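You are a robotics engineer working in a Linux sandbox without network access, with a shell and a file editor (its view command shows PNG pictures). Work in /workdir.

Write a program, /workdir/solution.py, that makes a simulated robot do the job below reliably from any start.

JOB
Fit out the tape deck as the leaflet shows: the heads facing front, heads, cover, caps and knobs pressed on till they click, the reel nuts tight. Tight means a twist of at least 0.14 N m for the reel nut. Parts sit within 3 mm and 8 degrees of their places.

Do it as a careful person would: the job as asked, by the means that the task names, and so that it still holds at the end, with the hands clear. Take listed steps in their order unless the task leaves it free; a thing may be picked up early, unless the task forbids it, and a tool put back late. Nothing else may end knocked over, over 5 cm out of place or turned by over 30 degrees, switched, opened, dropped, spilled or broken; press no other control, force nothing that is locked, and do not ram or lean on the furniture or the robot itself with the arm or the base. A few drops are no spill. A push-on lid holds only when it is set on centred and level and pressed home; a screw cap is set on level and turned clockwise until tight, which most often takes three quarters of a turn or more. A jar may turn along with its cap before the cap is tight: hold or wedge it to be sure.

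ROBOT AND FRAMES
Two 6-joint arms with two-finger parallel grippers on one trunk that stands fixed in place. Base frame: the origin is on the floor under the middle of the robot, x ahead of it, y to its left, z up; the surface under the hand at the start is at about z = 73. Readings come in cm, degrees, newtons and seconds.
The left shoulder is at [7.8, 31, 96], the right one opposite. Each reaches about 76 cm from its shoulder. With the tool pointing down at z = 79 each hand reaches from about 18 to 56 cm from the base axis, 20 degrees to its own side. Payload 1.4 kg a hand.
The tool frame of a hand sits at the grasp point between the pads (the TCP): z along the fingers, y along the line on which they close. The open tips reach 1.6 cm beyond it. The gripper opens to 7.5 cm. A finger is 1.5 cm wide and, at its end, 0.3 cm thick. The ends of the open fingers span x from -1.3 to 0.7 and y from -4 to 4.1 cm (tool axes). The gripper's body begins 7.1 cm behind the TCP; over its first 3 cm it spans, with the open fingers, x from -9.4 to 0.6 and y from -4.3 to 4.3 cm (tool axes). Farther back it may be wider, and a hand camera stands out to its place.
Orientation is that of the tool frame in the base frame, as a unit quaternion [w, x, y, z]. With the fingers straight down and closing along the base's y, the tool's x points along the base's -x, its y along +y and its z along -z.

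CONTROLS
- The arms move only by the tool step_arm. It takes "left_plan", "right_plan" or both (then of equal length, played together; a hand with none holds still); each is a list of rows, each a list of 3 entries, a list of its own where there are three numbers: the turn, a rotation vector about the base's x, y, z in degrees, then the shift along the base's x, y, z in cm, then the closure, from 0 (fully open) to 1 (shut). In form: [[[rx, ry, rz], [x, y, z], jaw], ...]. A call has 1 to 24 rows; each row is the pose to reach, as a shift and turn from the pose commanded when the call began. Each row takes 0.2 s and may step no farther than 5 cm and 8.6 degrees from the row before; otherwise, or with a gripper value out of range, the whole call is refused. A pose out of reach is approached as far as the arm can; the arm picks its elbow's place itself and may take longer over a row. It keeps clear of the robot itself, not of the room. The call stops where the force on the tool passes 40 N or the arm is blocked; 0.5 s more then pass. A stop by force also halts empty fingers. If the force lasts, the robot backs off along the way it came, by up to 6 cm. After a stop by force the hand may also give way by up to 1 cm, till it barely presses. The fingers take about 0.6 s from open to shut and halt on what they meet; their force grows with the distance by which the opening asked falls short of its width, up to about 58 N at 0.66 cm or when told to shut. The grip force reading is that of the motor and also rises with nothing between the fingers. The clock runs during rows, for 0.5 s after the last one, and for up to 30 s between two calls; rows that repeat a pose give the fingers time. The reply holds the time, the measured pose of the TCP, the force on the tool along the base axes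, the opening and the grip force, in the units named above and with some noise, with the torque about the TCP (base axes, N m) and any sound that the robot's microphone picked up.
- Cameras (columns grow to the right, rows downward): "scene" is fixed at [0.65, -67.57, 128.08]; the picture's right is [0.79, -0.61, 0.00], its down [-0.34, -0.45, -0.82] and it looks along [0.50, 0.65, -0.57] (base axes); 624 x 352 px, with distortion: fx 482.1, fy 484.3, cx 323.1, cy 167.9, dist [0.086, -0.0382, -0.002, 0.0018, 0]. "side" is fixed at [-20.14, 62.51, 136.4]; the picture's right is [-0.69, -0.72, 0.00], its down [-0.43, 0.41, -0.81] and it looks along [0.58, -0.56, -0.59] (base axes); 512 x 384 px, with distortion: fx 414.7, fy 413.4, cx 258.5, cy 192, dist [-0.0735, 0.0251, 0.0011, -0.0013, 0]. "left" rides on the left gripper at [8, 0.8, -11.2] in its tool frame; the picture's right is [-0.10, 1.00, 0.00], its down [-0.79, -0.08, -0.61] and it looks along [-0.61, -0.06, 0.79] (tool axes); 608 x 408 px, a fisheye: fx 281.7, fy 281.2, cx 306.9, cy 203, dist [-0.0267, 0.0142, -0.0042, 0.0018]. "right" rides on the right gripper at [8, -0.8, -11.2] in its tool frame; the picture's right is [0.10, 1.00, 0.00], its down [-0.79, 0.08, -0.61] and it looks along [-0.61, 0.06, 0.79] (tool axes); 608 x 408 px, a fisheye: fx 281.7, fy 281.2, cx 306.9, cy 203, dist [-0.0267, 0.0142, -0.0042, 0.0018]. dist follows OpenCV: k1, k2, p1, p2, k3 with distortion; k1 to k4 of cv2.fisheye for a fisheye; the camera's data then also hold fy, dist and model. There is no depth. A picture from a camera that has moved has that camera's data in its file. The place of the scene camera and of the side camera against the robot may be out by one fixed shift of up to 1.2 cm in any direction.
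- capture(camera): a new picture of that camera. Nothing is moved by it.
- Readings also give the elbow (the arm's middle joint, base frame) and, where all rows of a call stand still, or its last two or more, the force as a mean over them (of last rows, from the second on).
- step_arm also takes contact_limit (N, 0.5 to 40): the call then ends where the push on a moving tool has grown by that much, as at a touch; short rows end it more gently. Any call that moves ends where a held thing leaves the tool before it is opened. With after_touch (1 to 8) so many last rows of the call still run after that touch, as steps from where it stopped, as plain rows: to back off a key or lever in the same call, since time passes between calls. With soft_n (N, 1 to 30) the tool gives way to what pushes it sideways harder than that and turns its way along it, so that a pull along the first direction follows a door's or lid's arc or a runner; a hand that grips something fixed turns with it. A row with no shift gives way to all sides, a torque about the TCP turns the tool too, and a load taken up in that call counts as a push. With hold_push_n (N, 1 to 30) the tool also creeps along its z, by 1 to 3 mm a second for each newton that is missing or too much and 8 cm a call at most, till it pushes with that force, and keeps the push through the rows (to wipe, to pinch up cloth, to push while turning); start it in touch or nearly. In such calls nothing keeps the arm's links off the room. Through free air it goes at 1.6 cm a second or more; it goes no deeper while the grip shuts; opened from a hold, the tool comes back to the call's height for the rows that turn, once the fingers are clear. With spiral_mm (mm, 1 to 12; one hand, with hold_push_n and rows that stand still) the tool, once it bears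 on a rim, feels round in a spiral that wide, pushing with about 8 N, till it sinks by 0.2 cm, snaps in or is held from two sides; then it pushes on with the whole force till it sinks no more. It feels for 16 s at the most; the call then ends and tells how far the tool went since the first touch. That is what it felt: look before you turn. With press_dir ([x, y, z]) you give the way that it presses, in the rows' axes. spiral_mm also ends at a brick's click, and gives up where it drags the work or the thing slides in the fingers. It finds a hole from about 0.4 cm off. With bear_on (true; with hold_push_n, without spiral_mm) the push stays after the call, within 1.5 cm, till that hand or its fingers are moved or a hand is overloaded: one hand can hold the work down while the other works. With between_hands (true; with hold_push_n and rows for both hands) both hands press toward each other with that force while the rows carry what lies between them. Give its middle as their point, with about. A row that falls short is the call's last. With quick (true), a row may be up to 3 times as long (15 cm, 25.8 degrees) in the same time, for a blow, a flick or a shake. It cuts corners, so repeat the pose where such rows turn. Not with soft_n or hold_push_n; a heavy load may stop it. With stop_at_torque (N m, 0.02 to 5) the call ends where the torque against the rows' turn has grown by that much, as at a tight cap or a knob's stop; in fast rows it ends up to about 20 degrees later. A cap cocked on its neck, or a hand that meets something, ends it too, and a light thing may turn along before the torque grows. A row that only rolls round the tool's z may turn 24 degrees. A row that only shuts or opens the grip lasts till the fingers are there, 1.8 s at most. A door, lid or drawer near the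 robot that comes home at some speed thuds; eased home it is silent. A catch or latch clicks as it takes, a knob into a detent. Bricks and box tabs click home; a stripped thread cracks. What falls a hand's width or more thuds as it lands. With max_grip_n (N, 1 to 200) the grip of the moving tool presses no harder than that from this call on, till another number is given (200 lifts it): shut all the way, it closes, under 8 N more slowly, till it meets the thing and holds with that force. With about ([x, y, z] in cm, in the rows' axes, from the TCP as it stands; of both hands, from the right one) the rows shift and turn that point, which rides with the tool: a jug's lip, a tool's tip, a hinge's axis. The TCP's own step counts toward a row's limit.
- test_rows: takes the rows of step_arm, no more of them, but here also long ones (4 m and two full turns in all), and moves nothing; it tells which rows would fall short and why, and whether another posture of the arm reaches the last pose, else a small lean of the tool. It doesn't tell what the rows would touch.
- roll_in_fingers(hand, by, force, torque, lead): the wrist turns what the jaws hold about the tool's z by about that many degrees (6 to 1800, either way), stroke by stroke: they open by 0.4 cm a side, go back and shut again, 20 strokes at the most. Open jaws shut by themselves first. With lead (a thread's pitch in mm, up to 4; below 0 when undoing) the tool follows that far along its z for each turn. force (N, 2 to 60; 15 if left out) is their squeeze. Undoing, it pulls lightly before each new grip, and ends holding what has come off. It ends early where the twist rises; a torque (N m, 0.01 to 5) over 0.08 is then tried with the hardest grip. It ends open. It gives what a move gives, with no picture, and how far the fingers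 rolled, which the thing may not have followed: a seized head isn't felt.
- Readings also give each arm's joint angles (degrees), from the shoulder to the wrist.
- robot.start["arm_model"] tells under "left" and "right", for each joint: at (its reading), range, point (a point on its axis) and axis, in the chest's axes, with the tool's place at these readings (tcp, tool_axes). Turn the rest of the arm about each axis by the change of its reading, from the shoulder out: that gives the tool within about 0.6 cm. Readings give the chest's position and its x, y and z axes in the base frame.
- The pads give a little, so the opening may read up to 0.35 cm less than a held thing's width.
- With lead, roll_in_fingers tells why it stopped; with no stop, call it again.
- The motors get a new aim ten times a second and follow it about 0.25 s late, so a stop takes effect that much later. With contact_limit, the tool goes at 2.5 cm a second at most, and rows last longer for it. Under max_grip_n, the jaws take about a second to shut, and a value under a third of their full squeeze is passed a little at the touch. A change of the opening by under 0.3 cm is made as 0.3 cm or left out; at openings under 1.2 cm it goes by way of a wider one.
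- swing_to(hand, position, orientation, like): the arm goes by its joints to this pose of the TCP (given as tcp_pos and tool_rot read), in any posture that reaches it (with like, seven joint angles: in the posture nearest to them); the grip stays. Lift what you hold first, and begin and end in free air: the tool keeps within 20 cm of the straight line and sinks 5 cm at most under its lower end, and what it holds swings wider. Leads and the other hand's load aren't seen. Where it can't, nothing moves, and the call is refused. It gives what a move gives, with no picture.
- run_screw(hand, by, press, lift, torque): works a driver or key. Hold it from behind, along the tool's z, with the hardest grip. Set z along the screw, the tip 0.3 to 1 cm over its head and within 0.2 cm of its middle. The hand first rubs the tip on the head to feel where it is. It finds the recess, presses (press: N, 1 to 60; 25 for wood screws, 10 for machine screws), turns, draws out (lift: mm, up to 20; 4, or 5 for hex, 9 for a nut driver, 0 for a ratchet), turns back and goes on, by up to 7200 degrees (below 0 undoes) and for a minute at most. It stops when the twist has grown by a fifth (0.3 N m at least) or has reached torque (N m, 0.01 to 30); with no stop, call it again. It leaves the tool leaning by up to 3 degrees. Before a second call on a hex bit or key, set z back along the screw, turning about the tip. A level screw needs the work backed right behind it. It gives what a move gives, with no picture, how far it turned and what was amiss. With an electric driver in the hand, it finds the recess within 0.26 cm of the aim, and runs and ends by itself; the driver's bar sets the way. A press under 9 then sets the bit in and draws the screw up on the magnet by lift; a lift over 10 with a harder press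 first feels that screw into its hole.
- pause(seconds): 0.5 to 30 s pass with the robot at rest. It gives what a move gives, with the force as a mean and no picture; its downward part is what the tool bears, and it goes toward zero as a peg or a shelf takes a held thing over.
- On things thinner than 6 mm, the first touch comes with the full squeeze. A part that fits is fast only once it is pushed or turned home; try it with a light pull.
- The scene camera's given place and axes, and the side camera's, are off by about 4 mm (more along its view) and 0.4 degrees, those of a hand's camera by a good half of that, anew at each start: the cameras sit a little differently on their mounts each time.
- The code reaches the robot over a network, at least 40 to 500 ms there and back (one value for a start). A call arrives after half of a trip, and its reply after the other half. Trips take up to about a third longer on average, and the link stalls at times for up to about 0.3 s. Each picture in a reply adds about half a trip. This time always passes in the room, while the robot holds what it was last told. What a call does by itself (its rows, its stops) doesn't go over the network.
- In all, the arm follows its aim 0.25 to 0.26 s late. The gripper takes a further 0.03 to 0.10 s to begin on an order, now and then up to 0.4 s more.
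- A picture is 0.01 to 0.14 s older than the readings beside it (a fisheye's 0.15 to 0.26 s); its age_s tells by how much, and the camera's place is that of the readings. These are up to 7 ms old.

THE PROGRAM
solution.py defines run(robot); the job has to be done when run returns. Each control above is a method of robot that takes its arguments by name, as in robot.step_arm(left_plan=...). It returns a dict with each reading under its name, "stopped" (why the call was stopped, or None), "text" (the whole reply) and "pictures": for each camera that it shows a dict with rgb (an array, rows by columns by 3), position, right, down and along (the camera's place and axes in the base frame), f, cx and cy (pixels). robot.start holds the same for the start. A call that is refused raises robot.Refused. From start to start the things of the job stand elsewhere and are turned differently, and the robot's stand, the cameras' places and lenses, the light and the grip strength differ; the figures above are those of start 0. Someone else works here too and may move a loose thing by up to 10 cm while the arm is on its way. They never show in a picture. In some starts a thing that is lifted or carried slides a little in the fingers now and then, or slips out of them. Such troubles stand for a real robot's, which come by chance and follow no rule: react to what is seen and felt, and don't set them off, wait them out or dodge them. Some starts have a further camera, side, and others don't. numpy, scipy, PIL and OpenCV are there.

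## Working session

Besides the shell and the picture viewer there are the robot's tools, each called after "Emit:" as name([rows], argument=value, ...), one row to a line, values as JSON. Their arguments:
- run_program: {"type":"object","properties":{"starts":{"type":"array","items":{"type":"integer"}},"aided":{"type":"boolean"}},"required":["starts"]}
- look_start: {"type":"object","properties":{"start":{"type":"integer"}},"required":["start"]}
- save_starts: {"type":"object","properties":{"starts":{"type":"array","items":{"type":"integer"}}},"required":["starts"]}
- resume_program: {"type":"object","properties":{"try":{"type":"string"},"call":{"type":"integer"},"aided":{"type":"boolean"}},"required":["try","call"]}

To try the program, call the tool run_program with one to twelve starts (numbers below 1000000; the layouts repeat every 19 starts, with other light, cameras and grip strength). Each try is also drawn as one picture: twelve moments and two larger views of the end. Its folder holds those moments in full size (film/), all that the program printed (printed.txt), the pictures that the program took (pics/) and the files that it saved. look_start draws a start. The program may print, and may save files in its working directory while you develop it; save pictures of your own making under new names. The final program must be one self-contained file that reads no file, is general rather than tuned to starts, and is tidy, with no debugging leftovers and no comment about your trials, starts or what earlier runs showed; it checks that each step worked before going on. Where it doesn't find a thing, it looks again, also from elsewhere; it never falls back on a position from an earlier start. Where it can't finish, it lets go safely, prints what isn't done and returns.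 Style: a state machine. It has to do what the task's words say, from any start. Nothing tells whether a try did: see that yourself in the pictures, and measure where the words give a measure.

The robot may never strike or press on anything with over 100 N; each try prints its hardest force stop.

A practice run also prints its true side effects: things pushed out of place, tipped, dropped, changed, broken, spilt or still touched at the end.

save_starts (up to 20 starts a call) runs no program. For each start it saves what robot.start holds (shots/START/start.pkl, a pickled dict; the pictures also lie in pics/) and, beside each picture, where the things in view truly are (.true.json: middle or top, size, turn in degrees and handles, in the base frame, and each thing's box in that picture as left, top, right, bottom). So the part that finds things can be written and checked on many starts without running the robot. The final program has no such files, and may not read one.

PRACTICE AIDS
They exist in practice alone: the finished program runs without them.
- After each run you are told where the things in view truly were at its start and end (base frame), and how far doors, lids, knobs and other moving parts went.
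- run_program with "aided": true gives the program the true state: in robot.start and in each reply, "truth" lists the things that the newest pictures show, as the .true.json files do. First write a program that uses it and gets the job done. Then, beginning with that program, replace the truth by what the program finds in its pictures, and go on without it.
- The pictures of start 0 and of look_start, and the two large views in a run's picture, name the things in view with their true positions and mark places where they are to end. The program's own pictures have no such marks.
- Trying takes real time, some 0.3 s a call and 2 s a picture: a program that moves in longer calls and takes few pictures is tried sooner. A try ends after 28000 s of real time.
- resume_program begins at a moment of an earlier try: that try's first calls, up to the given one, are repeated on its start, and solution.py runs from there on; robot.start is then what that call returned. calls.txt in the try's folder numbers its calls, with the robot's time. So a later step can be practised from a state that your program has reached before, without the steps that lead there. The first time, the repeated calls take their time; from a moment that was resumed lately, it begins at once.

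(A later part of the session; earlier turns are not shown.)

View /workdir/v/a.png

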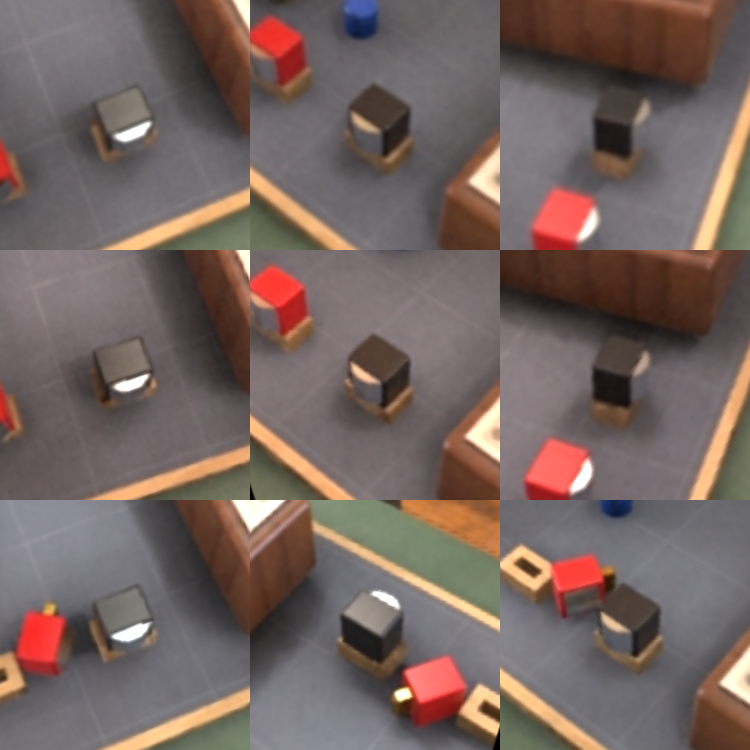

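```bash
cd /workdir; ls; ls src dev; wc -l src/*; cat solution.py
```

```text
dev
pics
runs
shots
solution.py
src
start0
v
dev:
__pycache__
ba0.pkl
ba0.py
ba1.pkl
ba1.py
ba2.pkl
ba2.py
base.py
build.py
col.py
dbg.py
dbg2.py
dbg3.py
dims.py
dims2.py
dims3.py
dims4.py
dv.py
ed.py
f1.py
f2.py
f3.py
f4.py
f5.py
f6.py
f7.py
f8.py
fake.py
fing.py
fing2.py
fing3.py
fing4.py
fing5.py
found0.pkl
found1.pkl
found10.pkl
found11.pkl
found12.pkl
found13.pkl
found14.pkl
found15.pkl
found16.pkl
found17.pkl
found18.pkl
found2.pkl
found3.pkl
found4.pkl
found5.pkl
found6.pkl
found7.pkl
found8.pkl
found9.pkl
fric.py
fric2.py
fric3.py
fviews.pkl
geo.py
km.py
km2.pkl
km2.py
km3.py
l2.py
layouts.py
lg.sh
lib.py
lint.py
mont.py
old_xp_solution.py
prof.py
reelik.py
room.py
room2.py
room3.py
room4.py
runner.py
stiff.py
stiff2.py
surveys.pkl
t_find.py
t_parts.py
t_plan.py
views0.pkl
vis0.py
xp.py
z1.py
zoom.py
zoom2.py

src:
a_geometry.py
b_shapes.py
c_kinematics.py
d_pictures.py
e_scene.py
f_calibration.py
g_arm.py
h_finding.py
i_planning.py
j_job.py
    97 src/a_geometry.py
   104 src/b_shapes.py
    72 src/c_kinematics.py
   188 src/d_pictures.py
   194 src/e_scene.py
   252 src/f_calibration.py
   185 src/g_arm.py
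   230 src/h_finding.py
   359 src/i_planning.py
   634 src/j_job.py
  2315 total
import sys; sys.path.insert(0,'/workdir/dev')
import runner
def run(robot):
    n=runner.number()
    steps={96:lambda s:s[:2], 101:lambda s:s[2:4], 105:lambda s:s[4:6], 95:lambda s:s[6:]}[n]
    runner.main(robot,steps,1500)
```

```bash
cd /workdir; cat src/a_*.py src/b_*.py src/c_*.py
```

```text
import copy
import enum
import functools
import itertools
import math
import operator
import time
from dataclasses import dataclass

import cv2
import numpy as np
from scipy.spatial import ConvexHull
from scipy.spatial.transform import Rotation

# Lengths are in cm and angles in degrees unless a name says otherwise; poses are 4 x 4 matrices.

# ---------------------------------------------------------------------------------------------- geometry

EX, EY, EZ = np.eye(3)
first, inverse = operator.itemgetter(0), np.linalg.inv


def length(v):
    return np.sqrt(np.einsum('...k,...k', v, v))


def unit(v):
    return v / (length(v)[..., None] + 1e-12)


def cross(a, b):
    return a[..., (1, 2, 0)] * b[..., (2, 0, 1)] - a[..., (2, 0, 1)] * b[..., (1, 2, 0)]


def rotation(vector):
    """The rotation matrix of a rotation vector in radians."""
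    return cv2.Rodrigues(np.array(vector, float))[0]


def turn(axis, degrees):
    return rotation(np.asarray(axis, float) * math.radians(degrees))


def rotation_vector(matrix):
    return Rotation.from_matrix(matrix).as_rotvec()


def angle_between(a, b):
    return math.degrees(math.acos(np.clip(unit(a) @ unit(b), -1, 1)))


def align(a, b):
    """The least rotation that takes the direction a to b."""
    return turn(unit(cross(a, b)), angle_between(a, b))


def heading(v):
    return math.degrees(math.atan2(v[1], v[0]))


def pose(position=(0, 0, 0), axes=None):
    t = np.eye(4)
    t[:3, 3] = position
    if axes is not None:
        t[:3, :3] = axes
    return t


def apply(t, points):
    return np.asarray(points, float) @ t[:3, :3].T + t[:3, 3]


def moved(t, shift=(0, 0, 0), spin=(0, 0, 0), about=None):
    """The pose t, turned by spin (radians, world axes) about a point or its own origin, then shifted."""
    about = t[:3, 3] if about is None else np.asarray(about, float)
    r = rotation(spin)
    return pose(r @ (t[:3, 3] - about) + about + shift, r @ t[:3, :3])


def difference(a, b):
    """The shift and the rotation vector (radians) that take the pose b to a."""
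    return np.r_[a[:3, 3] - b[:3, 3], rotation_vector(a[:3, :3] @ b[:3, :3].T)]


def square_axes(columns):
    u, _, v = np.linalg.svd(np.array(columns, float).T)
    return u @ v


def spread(low, high, step):
    """Evenly spaced values from low to high, about a step apart."""
    return np.linspace(low, high, max(2, int(round(abs(high - low) / step)) + 1))


def grid(*axes):
    """All combinations of the values along the axes, as an array whose last index picks the axis."""
    return np.stack(np.meshgrid(*axes, indexing='ij'), axis=-1)


# ---------------------------------------------------------------------------------------------- shapes

class Solid:
    """A convex body, given by its corners."""

    def __init__(self, corners):
        self.corners = np.reshape(corners, (-1, 3)).astype(float)
        planes = np.unique(ConvexHull(self.corners).equations.round(5), axis=0)
        self.normals, self.offsets = planes[:, :3], planes[:, 3]


def segment(a, b, step):
    """Points along a straight edge, each with the edge's direction: an array of rows of six."""
    a, b = np.array(a, float), np.array(b, float)
    count = max(1, int(round(length(b - a) / step)))
    points = a + np.outer((np.arange(count) + 0.5) / count, b - a)
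    return np.c_[points, np.tile(unit(b - a), (count, 1))]


def circle(radius, z, step, x=0.0, y=0.0):
    a = np.linspace(0, 2 * np.pi, max(12, int(2 * np.pi * radius / step)), endpoint=False)
    return np.c_[x + radius * np.cos(a), y + radius * np.sin(a), z + 0 * a, -np.sin(a), np.cos(a), 0 * a]


def rectangle(x0, x1, y0, y1, z, step):
    corners = [(x0, y0, z), (x1, y0, z), (x1, y1, z), (x0, y1, z)]
    return np.vstack([segment(a, b, step) for a, b in zip(corners, corners[1:] + corners[:1])])


def placed(t, edges):
    """Edge points and their directions, carried along by a pose."""
    return np.c_[apply(t, edges[:, :3]), edges[:, 3:6] @ t[:3, :3].T, edges[:, 6:]]


def block(x0, x1, y0, y1, z0, z1):
    return Solid(grid((x0, x1), (y0, y1), (z0, z1)))


def drum(radius, z0, z1, x=0.0, y=0.0):
    return Solid([circle(radius, z, radius * 0.39, x, y)[:, :3] for z in (z0, z1)])


class Body:
    """A union of convex solids, with points spread over its skin."""

    def __init__(self, solids, skin):
        self.solids = solids
        corners = np.vstack([s.corners for s in solids])
        self.skin = np.vstack([corners, skin])
        self.low, self.high = corners.min(0), corners.max(0)
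        self.centre = (self.low + self.high) / 2
        self.radius = length(corners - self.centre).max()
        self.balls = np.array([np.r_[s.corners.mean(0), length(s.corners - s.corners.mean(0)).max()] for s in solids])

    def hides(self, eye, points, margin):
        """Whether the body, grown by a margin, stands between the eye and each point."""
        hidden, rays = np.zeros(len(points), bool), points - eye
        centres = self.balls[:, :3] - eye
        in_line = length(centres) ** 2 - (unit(rays) @ centres.T) ** 2 < (self.balls[:, 3] + margin) ** 2
        for k in np.nonzero(in_line.any(0))[0]:
            solid, near = self.solids[k], in_line[:, k]
            slope = solid.normals @ rays[near].T + 1e-9
            crossing = (margin - solid.normals @ eye - solid.offsets)[:, None] / slope
            hidden[near] |= np.where(slope < 0, crossing, 0).max(0) < np.where(slope > 0, crossing, 1).min(0).clip(max=1)
        return hidden


class Shape(Body):
    """A thing made of upright drums (radius, bottom, top[, x, y]) and blocks (ranges of x, y and z)."""

    def __init__(self, drums=(), blocks=(), rings=(), step=0.25):
        self.drums = [(*d, 0.0, 0.0)[:5] for d in drums]
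        self.blocks, self.step = np.reshape(blocks, (-1, 3, 2)), step
        edges = [circle(r, z, step, x, y) for r, z0, z1, x, y in self.drums for z in (z0, z1)]
        for x0, x1, y0, y1, z0, z1 in blocks:
            edges += [rectangle(x0, x1, y0, y1, z, step) for z in (z0, z1)]
            edges += [segment((x, y, z0), (x, y, z1), step) for x in (x0, x1) for y in (y0, y1)]
        waists = [circle(r, z, 0.5, x, y) for r, z0, z1, x, y in self.drums for z in spread(z0, z1, 0.6)[1:-1]]
        super().__init__([drum(*d) for d in self.drums] + [block(*b) for b in blocks], np.vstack(edges + waists)[::2, :3])
        self.edges = np.vstack(edges + [circle(r, z, step) for r, z in rings])

    def distances(self, points):
        """How far each point lies from the shape; below zero inside."""
        (x, y, z), nearest = points.T, np.inf
        beyond = [[np.hypot(x - a, y - b) - radius, np.maximum(z0 - z, z - z1)] for radius, z0, z1, a, b in self.drums]
        beyond += [np.maximum(ends[:, 0] - points, points - ends[:, 1]).T for ends in self.blocks]
        for gaps in map(np.array, beyond):
            nearest = np.minimum(nearest, length(gaps.clip(min=0).T) + gaps.max(0).clip(max=0))
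        return nearest

    def outline(self, eye):
        """The edges and flanks that show from an eye point (all in the shape's own frame)."""
        edges = [self.edges]
        for radius, z0, z1, x, y in self.drums:
            toward = np.array([eye[0] - x, eye[1] - y, 0.0])
            if length(toward) > 2 * radius:
                angle = math.degrees(math.acos(radius / length(toward)))
                for side in (-1, 1):
                    foot = (x, y, 0) + radius * turn(EZ, side * angle) @ unit(toward)
                    edges.append(segment(foot + z0 * EZ, foot + z1 * EZ, self.step))
        edges = np.vstack(edges)
        return edges[~self.hides(eye, edges[:, :3], -0.02)]


# ---------------------------------------------------------------------------------------------- kinematics

JOINTS = [0, 1, 3, 4, 5, 6]  # the readings hold a seventh, fixed joint
LINK_MASSES = np.array([1.2, 1.0, 0.4, 0.35, 0.8])  # kg; rough, they only shape the sag


def turns(axis, angles):
    """Rotation matrices about one axis, for an array of angles in radians."""
    return Rotation.from_rotvec(np.outer(angles, axis)).as_matrix()


def signed_angles(a, b, axis):
    """The angles (radians) about an axis that take the directions a to b."""
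    return np.arctan2(cross(a, b) @ axis, np.sum(a * b, axis=-1) - (a @ axis) * (b @ axis))


class Kinematics:
    """The arm as its motors know it. Joint angles are in radians."""

    def __init__(self, model, chest):
        self.rest = np.radians(np.array(model['at'])[JOINTS])
        self.limits = np.radians(np.array(model['range'])[JOINTS])
        self.points = apply(chest, np.array(model['point'])[JOINTS])
        self.axes = unit(np.array(model['axis'])[JOINTS] @ chest[:3, :3].T)
        self.tool = chest @ pose(model['tcp'], square_axes(model['tool_axes']))
        self.wrist = self.points[5] + self.axes[5] * ((self.points[4] - self.points[5]) @ self.axes[5])

    def forward(self, q):
        """The tool's pose, and a point on and the direction of each joint's axis."""
        t, points, axes = np.eye(4), [], []
        for point, axis, angle in zip(self.points, self.axes, q - self.rest):
            points.append(apply(t, point))
            axes.append(t[:3, :3] @ axis)
            r = rotation(axis * angle)
            t = t @ pose(point - r @ point, r)
        return t @ self.tool, np.array(points), np.array(axes)

    def solve(self, poses, offsets=0.0):
        """Joint angles (less offsets) for an array of tool poses, and how many degrees each keeps from the arm's limits."""
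        poses = np.reshape(poses, (-1, 4, 4))
        (up, pitch, _, _, yaw, roll), (base, shoulder, elbow, forearm_end, _, _) = self.axes, self.points
        change = poses[:, :3, :3] @ self.tool[:3, :3].T
        wrist = poses[:, :3, 3] + change @ (self.wrist - self.tool[:3, 3])
        q1 = signed_angles(self.wrist - base, wrist - base, up)
        back = turns(up, -q1)
        wrist, change = base + np.einsum('nij,nj->ni', back, wrist - base), back @ change
        pointing = change @ roll
        q5 = (np.arcsin(np.clip(pointing @ pitch, -1, 1)) - np.arcsin(roll @ pitch)) * np.sign(cross(yaw, roll) @ pitch)
        yawed = turns(yaw, q5)
        lean = signed_angles(yawed @ roll, pointing, pitch)
        leaned = turns(pitch, lean)
        q6 = signed_angles(yaw, np.einsum('nji,nj->ni', leaned @ yawed, change @ yaw), roll)
        span = wrist - leaned @ (self.wrist - forearm_end) - shoulder
        upper, fore = elbow - shoulder, forearm_end - elbow
        bend = (np.sum(span ** 2, axis=1) - upper @ upper - fore @ fore) / (2 * length(upper) * length(fore))
        bend_at_rest = signed_angles(upper, fore, pitch)
        q3 = np.sign(bend_at_rest) * np.arccos(np.clip(bend, -1, 1)) - bend_at_rest
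        q2 = signed_angles(upper + turns(pitch, q3) @ fore, span, pitch)
        q = self.rest + np.c_[q1, q2, q3, lean - q2 - q3, q5, q6] - offsets
        q[:, 3:] = (q[:, 3:] - self.limits[3:].mean(1) + np.pi) % (2 * np.pi) - np.pi + self.limits[3:].mean(1)
        room = np.degrees(np.minimum(q - self.limits[:, 0], self.limits[:, 1] - q))
        room[:, 2] = (room[:, 2] - 15) / 2 - 100 * np.maximum(bend - 1, 0)
        return q, room.min(1)

    def gravity(self, tool, points, axes):
        """The torque (N m) of the arm's weight about each joint."""
        centres = np.array([points[1:3].mean(0), points[2:4].mean(0), points[3:5].mean(0), points[5],
                            apply(tool, (-3.5, 0, -10))])
        moments = cross(centres[None] - points[:, None], -EZ) * LINK_MASSES[:, None] * 0.0981
        return np.einsum('jkc,jc,jk->j', moments, axes, np.triu(np.ones((6, 6)))[:, 1:])
```

```bash
cd /workdir; cat src/d_*.py src/e_*.py
```

```text
# ---------------------------------------------------------------------------------------------- pictures

def sample(image, pixels):
    """An image's values at fractional pixels, given in an array of any shape."""
    flat = np.reshape(pixels, (-1, 2)).astype(np.float32)
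    padded = np.vstack([flat, np.zeros((-len(flat) % 1024 + 1024, 2), np.float32)]).reshape(-1, 1024, 2)
    values = cv2.remap(image, padded, None, cv2.INTER_LINEAR).reshape(-1, *image.shape[2:])
    return values[:len(flat)].reshape(pixels.shape[:-1] + image.shape[2:])


class View:
    """A hand camera's picture, with the poses of the camera and the hand."""

    def __init__(self, picture, camera, tool, fingers):
        self.camera, self.tool, self.fingers = camera, tool, fingers
        self.focal = np.array([picture['f'], picture['fy']])
        self.middle = np.array([picture['cx'], picture['cy']])
        self.lens = np.r_[picture['dist'][3::-1], 1.0]
        rgb = np.asarray(picture['rgb'])
        self.colour = cv2.GaussianBlur(rgb.astype(np.float32), (0, 0), 0.6)
        rows, columns = np.nonzero(cv2.blur(rgb.max(2), (5, 5)) > 25)
        rim = np.percentile(np.hypot(columns - self.middle[0], rows - self.middle[1]), 99.95)
        lit = np.zeros(rgb.shape[:2], np.uint8)
        cv2.circle(lit, tuple(int(c) for c in self.middle), int(rim) - 3, 1, -1)
        self.lit = cv2.erode(lit, np.ones((7, 7), np.uint8), borderValue=0)
        self.grains, self.white = {}, np.zeros(3)

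    @property
    def eye(self):
        return self.camera[:3, 3]

    @property
    def hand(self):
        return Thing('hand', self.fingers, self.tool)

    def in_hand(self):
        """The same view with the tool's frame for its world."""
        view = copy.copy(self)
        view.camera, view.tool = inverse(self.tool) @ self.camera, np.eye(4)
        return view

    def pixels(self, points):
        x = (points - self.eye) @ self.camera[:3, :3]
        off_axis = np.hypot(x[..., 0], x[..., 1]) + 1e-9
        angle = np.arctan2(off_axis, x[..., 2])
        return x[..., :2] * (angle * np.polyval(self.lens, np.minimum(angle, 1.5) ** 2) / off_axis)[..., None] * self.focal + self.middle

    def rays(self, pixels):
        m = (pixels - self.middle) / self.focal
        bent = np.linalg.norm(m, axis=-1, keepdims=True) + 1e-9
        angle = bent
        for _ in range(5):
            angle = bent / np.polyval(self.lens, np.minimum(angle, 1.5) ** 2)
        return np.concatenate([m * np.sin(angle) / bent, np.cos(angle)], axis=-1) @ self.camera[:3, :3].T

    def shows(self, points, things=(), margin=0.12):
        """Which points lie in the picture, hidden neither by the hand nor by one of the things."""
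        shown = sample(self.lit, self.pixels(points)) > 0
        for thing, grown in [(self.hand, margin)] + [(t, -0.03) for t in self.blockers(points[shown], things)]:
            shown[shown] = ~thing.hides(self.eye, points[shown], grown)
        return shown

    def blockers(self, points, things):
        """Those of the things that may stand in the way to some of the points."""
        if not len(things) or not len(points):
            return []
        centres, radii = np.array([t.centre for t in things]) - self.eye, np.array([t.shape.radius for t in things])
        ahead = centres @ unit(points - self.eye).T
        in_line = length(centres) ** 2 - ahead.max(1).clip(0) ** 2 < radii ** 2
        return list(itertools.compress(things, in_line & (length(centres) - radii < length(points - self.eye).max())))

    def tints(self, points):
        """The colours at points, against the mat's."""
        return np.log(sample(self.colour, self.pixels(points)) + 10) @ TINTS.T - self.white

    def crossings(self, edges):
        """Where edges lie in the picture, and their directions there."""
        pixels = self.pixels(edges[:, :3])
        return pixels, unit(self.pixels(edges[:, :3] + 0.02 * edges[:, 3:6]) - pixels)

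    def match(self, edges, reach):
        """Looks across each edge, so many pixels to either side, for its true place in the picture.

        Rows of six look for any change of colour. Rows of ten also name the mix of red, green and blue that is
        higher on the edge's left, and whether it is a thin line. Returns the normals of the planes through the
        eye in which the edges were found, and a weight for each, which is zero where there was none.
        """
        pixels, along = self.crossings(edges)
        across = np.c_[along[:, 1], -along[:, 0]]
        steps = np.arange(-reach - 2.5, reach + 2.6, 0.5)
        line = pixels[:, None] + steps[:, None] * across[:, None]
        profile = sum(sample(self.colour, line + a * along[:, None]) for a in (-1, 0, 1)) / 3
        brightness = profile.mean((1, 2))[:, None] + 25
        if edges.shape[1] == 6:
            response = length(profile[:, 6:-2] - profile[:, 2:-6]) / 1.7
        else:
            p = np.einsum('nkc,nc->nk', profile, edges[:, 6:9])
            response = np.where(edges[:, 9:] > 0, 1.4 * (2 * p[:, 4:-4] - p[:, :-8] - p[:, 8:]), p[:, 6:-2] - p[:, 2:-6])
        before, here, after = (response[:, k:k + response.shape[1] - 2] / brightness for k in range(3))
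        steps = steps[5:-5]
        peaks = np.where((here >= before) & (here >= after) & (here > 0.05), np.minimum(here, 0.3) + 0.1 * here, 0)
        best = np.arange(len(edges)), np.argmax(peaks * np.exp(-0.5 * (steps / reach) ** 2), axis=1)
        shift = steps[best[1]] + 0.25 * (before - after)[best] / np.minimum((before - 2 * here + after)[best], -1e-6)
        found = pixels + shift.clip(-reach - 1, reach + 1)[:, None] * across
        return unit(cross(self.rays(found), edges[:, 3:6])), np.minimum(1, peaks[best] / 0.15)

    def misfit(self, points, normals):
        """How many pixels points lie off their planes, and how that changes per cm of their motion."""
        offset = points - self.eye
        slope = normals * (self.focal[0] / length(offset))[:, None]
        return np.sum(slope * offset, axis=1), slope

    def grain(self, blur):
        """The direction of the picture's edges as a field of doubled angles, of length 0 (no edge) to 1."""
        if blur not in self.grains:
            image = np.sqrt(cv2.GaussianBlur(self.colour, (0, 0), 0.5) + 10)
            gx, gy = (cv2.Sobel(image, -1, *d, scale=1 / 8) for d in ((1, 0), (0, 1)))
            xx, yy, xy = (gx * gx).mean(2), (gy * gy).mean(2), (gx * gy).mean(2)
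            doubled = np.dstack([yy - xx, -2 * xy]) / (xx + yy + 0.15 ** 2)[..., None]
            self.grains[blur] = cv2.GaussianBlur(doubled, (0, 0), blur) if blur else doubled
        return self.grains[blur]

    def support(self, edges, shifts, blur):
        """How well the picture bears out edges, summed over them, for each of several shifts of the whole."""
        pixels, along = self.crossings(edges)
        middle = edges[:, :3].mean(0)
        pixels = pixels + (self.pixels(middle + shifts) - self.pixels(middle))[:, None]
        doubled = np.c_[along[:, 0] ** 2 - along[:, 1] ** 2, 2 * along[:, 0] * along[:, 1]]
        return np.einsum('snc,nc->s', sample(self.grain(blur), pixels), doubled)


def robust_weights(misfit, scale):
    return 1 / (1 + (misfit / scale) ** 2) ** 2 / scale ** 2


def seen_edges(shape, at, view, things):
    edges = placed(at, shape.outline(apply(inverse(at), view.eye)))
    return edges[view.shows(edges[:, :3], things)]


def support(shape, at, views, things=(), shifts=np.zeros((1, 3)), blur=0):
    """How well the views bear out a shape at a pose (0 to 1), for each shift. What is barely in sight gets little."""
    total, count = np.zeros(len(shifts)), 0
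    for view in views:
        edges = seen_edges(shape, at, view, things)
        if len(edges):
            total += view.support(edges, shifts, blur)
            count += len(edges)
    return total / (count + 15)


def refine(shape, at, views, freedom, things=(), reaches=(2.5, 1.5, 1.5), expected=None):
    """Fits a shape's pose to its edges in the views.

    The columns of freedom are the ways in which the pose may differ from the expected one: shifts and spins about
    the shape's middle, each of the size that is to be reckoned with.
    """
    expected = at if expected is None else expected
    pivot = apply(expected, shape.centre)

    def pose_at(amounts):
        motion = freedom @ amounts
        return moved(expected, motion[:3], motion[3:], pivot)

    amounts = np.linalg.pinv(freedom) @ np.r_[apply(at, shape.centre) - pivot, difference(at, expected)[3:]]
    for reach in reaches:
        at, matches = pose_at(amounts), []
        for view in views:
            edges = seen_edges(shape, at, view, things)
            if len(edges):
                matches.append((view, apply(inverse(at), edges[:, :3]), *view.match(edges, reach)))
        for scale in np.geomspace(max(0.5, reach / 2), 0.5, 4):
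            at, information, pull = pose_at(amounts), np.eye(len(amounts)), -amounts
            for view, own, normals, weights in matches:
                points = apply(at, own)
                misfit, slope = view.misfit(points, normals)
                jacobian = np.c_[slope, cross(points - apply(at, shape.centre), slope)] @ freedom
                weighted = jacobian.T * weights * robust_weights(misfit, scale) * 0.25
                information, pull = information + weighted @ jacobian, pull - weighted @ misfit
            amounts = amounts + np.linalg.solve(information, pull)
    return pose_at(amounts)


def freedom_of(shifts=(), spins=()):
    """The matrix for refine from shifts (cm) and spins (rotation vectors in degrees)."""
    return np.array([np.r_[s, 0, 0, 0] for s in shifts] + [np.r_[0, 0, 0, np.radians(s)] for s in spins]).T


# ---------------------------------------------------------------------------------------------- the things

# The world frame lies in the middle of the mat's top: x to the robot's right, y away from it, z up.
# The deck's frame lies in the middle of its plate: x to the right as seen from its front, y to its back.

MAT_HEIGHT = 73.9  # roughly, in the robot's base frame
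MAT_INNER, MAT_OUTER = (42.38, 14.85), (42.92, 15.43)
TABLE_Z, PLATE_Z = -0.9, 5.0
TABLE_X, TABLE_Y = (-50.3, 52.0), (-19.5, 40.0)
PLATE = (17.0, 12.49)

SLOTS = [(-3.4, -5.2), (0.0, -5.2), (3.4, -5.2)]
CAPSTAN, PINCH_POST, GUIDE_POSTS = (9.4, -4.6), (9.4, -7.2), [(-14.0, -4.5), (14.2, -4.5)]
KNOB_POSTS = [(-5.0, -10.2), (-9.5, -10.2), (-14.0, -10.2)]
SPINDLES = [(-8.5, 5.0), (8.5, 5.0)]
POSTS = [(CAPSTAN, 2.2), (PINCH_POST, 3.2)] + [(p, 3.2) for p in GUIDE_POSTS] + [(p, 1.5) for p in KNOB_POSTS]

DECK = Shape(drums=[d for p, top in POSTS for d in ((0.65, 0, 0.4, *p), (0.3, 0.4, top, *p))]
             + [d for p in SPINDLES for d in ((1.2, 0, 0.3, *p), (0.38, 0.3, 4.7, *p))]
             + [(0.25, 0, 1.8, x, -5.2) for x in (-6, 6)],
             blocks=[(-17.6, 17.6, -13.1, 13.1, -5, -0.05), (-5.05, 5.05, -6.2, -4.2, 0, 0.79),
                     (-0.7, 5.3, -11.5, -10.1, 0, 0.6)], step=0.5)
POSTS_ONLY = Shape(DECK.drums, DECK.blocks[1:].reshape(-1, 6), step=5)
MAT = Shape(blocks=[(-MAT_OUTER[0], MAT_OUTER[0], -MAT_OUTER[1], MAT_OUTER[1], TABLE_Z, 0)], step=1.0)
HOLDER = Shape(blocks=[(-1.2, 1.2, -0.8, 0.8, 0, 1.0)])
STAND = Shape([(2.4, 0, 3.2), (0.35, 3.2, 4.2)], step=0.6)
HEAD = Shape(drums=[(0.93, 0.15, 1.8, 0, -0.26)], blocks=[(-0.98, 0.98, -0.78, 0.78, 0, 1.96), (-0.6, 0.6, -0.2, 0.2, -0.65, 0)])
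COVER = Shape(blocks=[(-6.68, 6.68, -1.59, 1.59, 3.0, 3.29), (-6.68, 6.68, 1.3, 1.59, 0, 3.0),
                      (-6.68, -5.3, -1.59, 1.3, 0, 3.0), (5.3, 6.68, -1.59, 1.3, 0, 3.0)], step=0.5)
SLEEVE = Shape([(0.66, 0, 2.2)], rings=[(0.32, 2.2)])
PINCH_ROLLER = Shape([(1.49, 0.1, 1.6)], rings=[(0.66, 1.6), (0.31, 1.6)])
GUIDE_ROLLER = Shape([(1.17, 0, 0.15), (0.87, 0.15, 1.45), (1.17, 1.45, 1.6)], rings=[(0.33, 0), (0.33, 1.6)])
CAP = Shape([(0.78, 0, 1.53)])
KNOB = Shape([(1.09, 0, 1.64)])
REEL_TABLE = Shape([(1.2, 0, 1.0), (2.7, 1.0, 1.6)], rings=[(0.42, 1.6)])
REEL = Shape([(6.3, 0, 0.1), (2.2, 0.1, 1.1), (6.3, 1.1, 1.2)], rings=[(2.16, 1.2), (0.42, 1.2)], step=0.6)
NUT = Shape([(1.07, 0, 0.5), (1.47, 0.5, 1.7)], rings=[(0.42, 1.7)])


# Colours as brightness, warmth and greenness against the mat's (logarithmic), each with its spread
TINTS = np.array([[1 / 3, 1 / 3, 1 / 3], [0.5, 0, -0.5], [-0.25, 0.5, -0.25]])
BLACK, CHROME = ((-0.4, 0.08, 0.01), (0.28, 0.08, 0.05)), ((0.6, 0.12, -0.01), (0.42, 0.16, 0.08))
RED, GREEN = ((0.0, 0.55, -0.22), (0.45, 0.2, 0.09)), ((-0.2, -0.04, 0.31), (0.45, 0.12, 0.12))
BLUE, CREAM = ((0.1, -0.33, -0.05), (0.4, 0.14, 0.06)), ((0.58, 0.17, 0.03), (0.3, 0.08, 0.05))
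AMBER, BRASS = ((0.2, 0.57, 0.15), (0.45, 0.13, 0.06)), ((-0.2, 0.48, 0.13), (0.5, 0.17, 0.07))
ORANGE, WOOD = ((0.15, 0.8, 0.1), (0.4, 0.16, 0.08)), ((0.35, 0.38, 0.05), (0.4, 0.11, 0.06))
SILVER, TAPE = ((0.5, 0.17, 0.02), (0.3, 0.09, 0.05)), ((-0.3, 0.4, -0.02), (0.35, 0.12, 0.06))
RUBBER, MIRROR = ((-0.6, 0.07, 0.0), (0.24, 0.08, 0.05)), ((0.3, 0.08, 0.0), (0.5, 0.13, 0.06))
GREY_BLACK, SHADE = ((-0.35, 0.07, 0.01), (0.33, 0.08, 0.05)), ((-0.6, 0.1, 0.0), (0.5, 0.4, 0.15))
FLOOR_TINTS = {TABLE_Z: (0.1, 0.05, 0.09), 0.0: (0, 0, 0), PLATE_Z: (0.92, 0.12, 0.03)}


def painted(colour, *points):
    """Spots on a thing's surface: rows of a place, the colour there and that colour's spread."""
    points = np.vstack([np.reshape(p, (-1, np.shape(p)[-1]))[:, :3] for p in points])
    return np.c_[points, np.tile(np.ravel(colour), (len(points), 1))]


def rings_of(colour, *rings):
    return painted(colour, *[circle(radius, z, 2.0) for radius, z in rings])


def head_spots(colour):
    return np.vstack([painted(colour, grid((-0.6, 0, 0.6), (-0.4, 0.5), (0, 1.96)), grid((-0.98, 0.98), (-0.4, 0.4), (0.4, 1.0, 1.6)),
                              grid((-0.6, 0, 0.6), (0.78,), (0.4, 1.6))),
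                      painted(MIRROR, grid((-0.3, 0.3), (-1.15,), (0.5, 1.0, 1.5))),
                      painted(BRASS, grid((-0.3, 0.3), (-0.2, 0.2), (-0.4,)), grid((-0.6, 0.6), (0,), (-0.4,)))])


@dataclass(eq=False)
class Kind:
    """A sort of part: its shape, the colours on it, how many there are and the ways in which it can lie."""
    name: str
    shape: Shape
    colours: list  # those that catch the eye
    spots: np.ndarray
    count: int
    undersides: tuple  # the directions that may point down, the usual one first
    round: bool = True
    reversible: bool = False
    stand: Shape = None  # what it may be kept on
    stand_height: float = 0.0
    plain: float = 1.0  # the sight that leaves no doubt


ENDS_OR_SIDE = (-EZ, EZ, EX)
HEADS = [Kind(f'{name} head', HEAD, [colour], head_spots(colour), 1, (EX, -EX, EY, EZ, -EY), round=False, stand=HOLDER, stand_height=1.0, plain=0.95)
         for name, colour in (('erase', GREY_BLACK), ('record', RED), ('play', GREEN))]
SLEEVES = Kind('capstan sleeve', SLEEVE, [BRASS], rings_of(BRASS, (0.5, 0), (0.66, 0.6), (0.66, 1.6), (0.5, 2.2)), 1, (-EZ, EX), reversible=True)
PINCH_ROLLERS = Kind('pinch roller', PINCH_ROLLER, [RUBBER, BRASS], np.vstack([rings_of(RUBBER, (1.1, 0.1), (1.49, 0.8), (1.1, 1.6)),
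                                                              rings_of(BRASS, (0.5, 0.1), (0.5, 1.6))]), 1, (-EZ, EX), reversible=True)
GUIDE_ROLLERS = Kind('guide roller', GUIDE_ROLLER, [CHROME], np.vstack([rings_of(CHROME, (0.8, 0), (0.87, 0.8), (0.8, 1.6)),
                                                              rings_of(SHADE, (0.1, 0), (0.1, 1.6))[::2]]), 2, (-EZ, EX), reversible=True)
CAPS = Kind('cap', CAP, [BLUE], np.vstack([rings_of(BLUE, (0.55, 0), (0.78, 0.8), (0.55, 1.53), (0.1, 1.53)), rings_of(SHADE, (0.1, 0))]), 3, ENDS_OR_SIDE)
KNOBS = Kind('knob', KNOB, [CREAM], np.vstack([rings_of(CREAM, (0.75, 0), (1.09, 0.8), (0.75, 1.64), (0.1, 1.64)), rings_of(SHADE, (0.1, 0))]), 3, ENDS_OR_SIDE)
COVERS = Kind('cover', COVER, [ORANGE], painted(ORANGE, grid(spread(-6, 6, 2), (-1, 1), (3.0, 3.29)), grid(spread(-6, 6, 2), (1.3, 1.59), (1.5,)),
                                      grid((-6, 6), (-1.59,), (0.7, 1.5, 2.3))), 1, (-EZ, EZ, EY, -EY), round=False)
REEL_TABLES = Kind('reel table', REEL_TABLE, [BLACK], rings_of(BLACK, (0.9, 0), (2.2, 1.0), (1.2, 1.6), (2.2, 1.6)), 2, (-EZ, EZ, unit(np.array([1, 0, -1.5]))))
REELS = Kind('reel', REEL, [SILVER], rings_of(SILVER, (2.6, 0), (5.8, 0), (2.6, 1.2), (5.8, 1.2)), 2, (-EZ,), reversible=True, stand=STAND, stand_height=3.2)
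NUTS = Kind('reel nut', NUT, [AMBER], rings_of(AMBER, (0.75, 0), (1.47, 1.1), (1.0, 1.7)), 2, ENDS_OR_SIDE)
HOLDERS = Kind('holder', HOLDER, [WOOD], painted(WOOD, grid((-0.95, 0, 0.95), (-0.55, 0.55), (1.0,)), grid((-0.6, 0.6), (-0.8, 0.8), (0.5,))), 3, (-EZ,), round=False)
# The kinds in groups that can be mistaken for one another, the plainest first
LOOK_ALIKES = [[REELS], [COVERS], [REEL_TABLES], [NUTS], [CAPS], [PINCH_ROLLERS], [KNOBS, GUIDE_ROLLERS], [SLEEVES], HEADS[:0:-1], HEADS[:1], [HOLDERS]]
KINDS = [kind for group in LOOK_ALIKES for kind in group]


@dataclass(eq=False)
class Thing:
    name: str
    shape: Body
    pose: np.ndarray
    kind: Kind = None
    sight: float = 0.0

    @property
    def centre(self):
        return apply(self.pose, self.shape.centre)

    def hides(self, eye, points, margin):
        back = inverse(self.pose)
        return self.shape.hides(apply(back, eye), apply(back, points), margin)

    def distances(self, points):
        return self.shape.distances(apply(inverse(self.pose), points))


def marked(edges, mix, thin=False):
    """Edges with what View.match needs to tell them from others."""
    return np.c_[edges, np.tile([*mix, thin], (len(edges), 1))]


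def mat_marks():
    (x, y), (outer_x, outer_y), bright = MAT_INNER, MAT_OUTER, np.ones(3) / 3
    lines = [segment((4.928 * k, -14, 0), (4.928 * k, 14, 0), 1.5) for k in range(-8, 9)]
    lines += [segment((-42, 4.812 * k, 0), (42, 4.812 * k, 0), 1.5) for k in range(-2, 3)]
    return (marked(rectangle(-x, x, -y, y, 0, 0.7), (-0.8, -0.2, 0.3)),
            marked(rectangle(-outer_x, outer_x, -outer_y, outer_y, 0, 0.7), (1, -0.5, 0)),
            marked(np.vstack(lines), bright, thin=True))


def deck_marks():
    (x, y), bright = PLATE, np.ones(3) / 3
    marks = [marked(rectangle(-x, x, -y, y, 0, 0.55), bright), marked(segment((-16, -3, 0), (16, -3, 0), 1), bright)]
    marks += [marked(circle(6.58, 0, 0.8, *p), -bright, thin=True) for p in SPINDLES]
    marks += [marked(circle(1.19, 0.15, 0.6, *p), -bright) for p in SPINDLES]
    for (x, y), ink in zip(SLOTS, (-bright, (0, -0.6, -0.4), (-1, 0, 0))):
        marks.append(marked(rectangle(x - 1.51, x + 1.51, -8.41, -7.38, 0, 0.35), ink))
        marks.append(marked(rectangle(x - 0.63, x + 0.63, y - 0.23, y + 0.23, 0.8, 0.35), -bright))
    return np.vstack(marks)


MAT_RIM, MAT_EDGE, MAT_LINES = mat_marks()
DECK_MARKS = deck_marks()


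# ---------------------------------------------------------------------------------------------- the hand

FULL_OPENING = 7.5
TIP = np.array([0.1, 0.0, 1.5])  # between the ends of the fingers, in the tool's frame
# A finger's cross-sections: z, the far end of its x range, and its inner and outer face beyond the opening's edge
FINGER = [(1.55, -0.45, 0.0, 0.3), (-1.2, -2.9, 0.08, 0.8), (-5.1, -6.4, 0.25, 2.45), (-7.1, -9.4, 0.25, 2.5)]
FINGER_NEAR = 0.7
FINGER_EDGES = [((-1.19, -0.02, 0.7), (-4.14, 0.16, -2.6)), ((0.68, 2.44, -5.1), (0.66, 1.13, -1.9)),
                ((0.68, 0.74, -0.9), (0.7, 0.39, 1.0)), ((0.6, 0.06, 1.42), (0.6, 0.24, 1.42))]


def ridges(solid, step):
    """Points along all lines between a solid's corners, which include its edges."""
    return np.vstack([segment(a, b, step)[:, :3] for a, b in itertools.combinations(solid.corners, 2)])


def hand_at(opening, camera=False):
    """The fingers and the gripper's body in the tool's frame, if wanted with the motor and the camera on its stalk."""
    return hand_body(round(opening * 20) / 20, camera)


@functools.cache
def hand_body(opening, camera):
    def section(side, z, far, inner, outer):
        return grid((far, FINGER_NEAR), side * (opening / 2 + np.array([inner, outer])), (z,))

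    solids = [Solid([section(side, *a), section(side, *b)]) for a, b in zip(FINGER, FINGER[1:]) for side in (-1, 1)]
    skin = np.vstack([ridges(s, 2.0) for s in solids])
    solids.append(block(-9.4, 0.7, -4.3, 4.3, -10.1, -6.3))
    if camera:
        solids += [drum(3.2, -20, -10.1, -4.4), block(-2, 7.5, -1.3, 1.3, -13.4, -11.9), block(7.4, 10.2, -2.0, 2.0, -13.7, -11.4)]
    return Body(solids, skin)


def finger_edges(opening):
    return np.vstack([segment(*(np.array(ends) + EY * opening / 2) * (1, side, 1), 0.15)
                      for ends in FINGER_EDGES for side in (-1, 1)])
```

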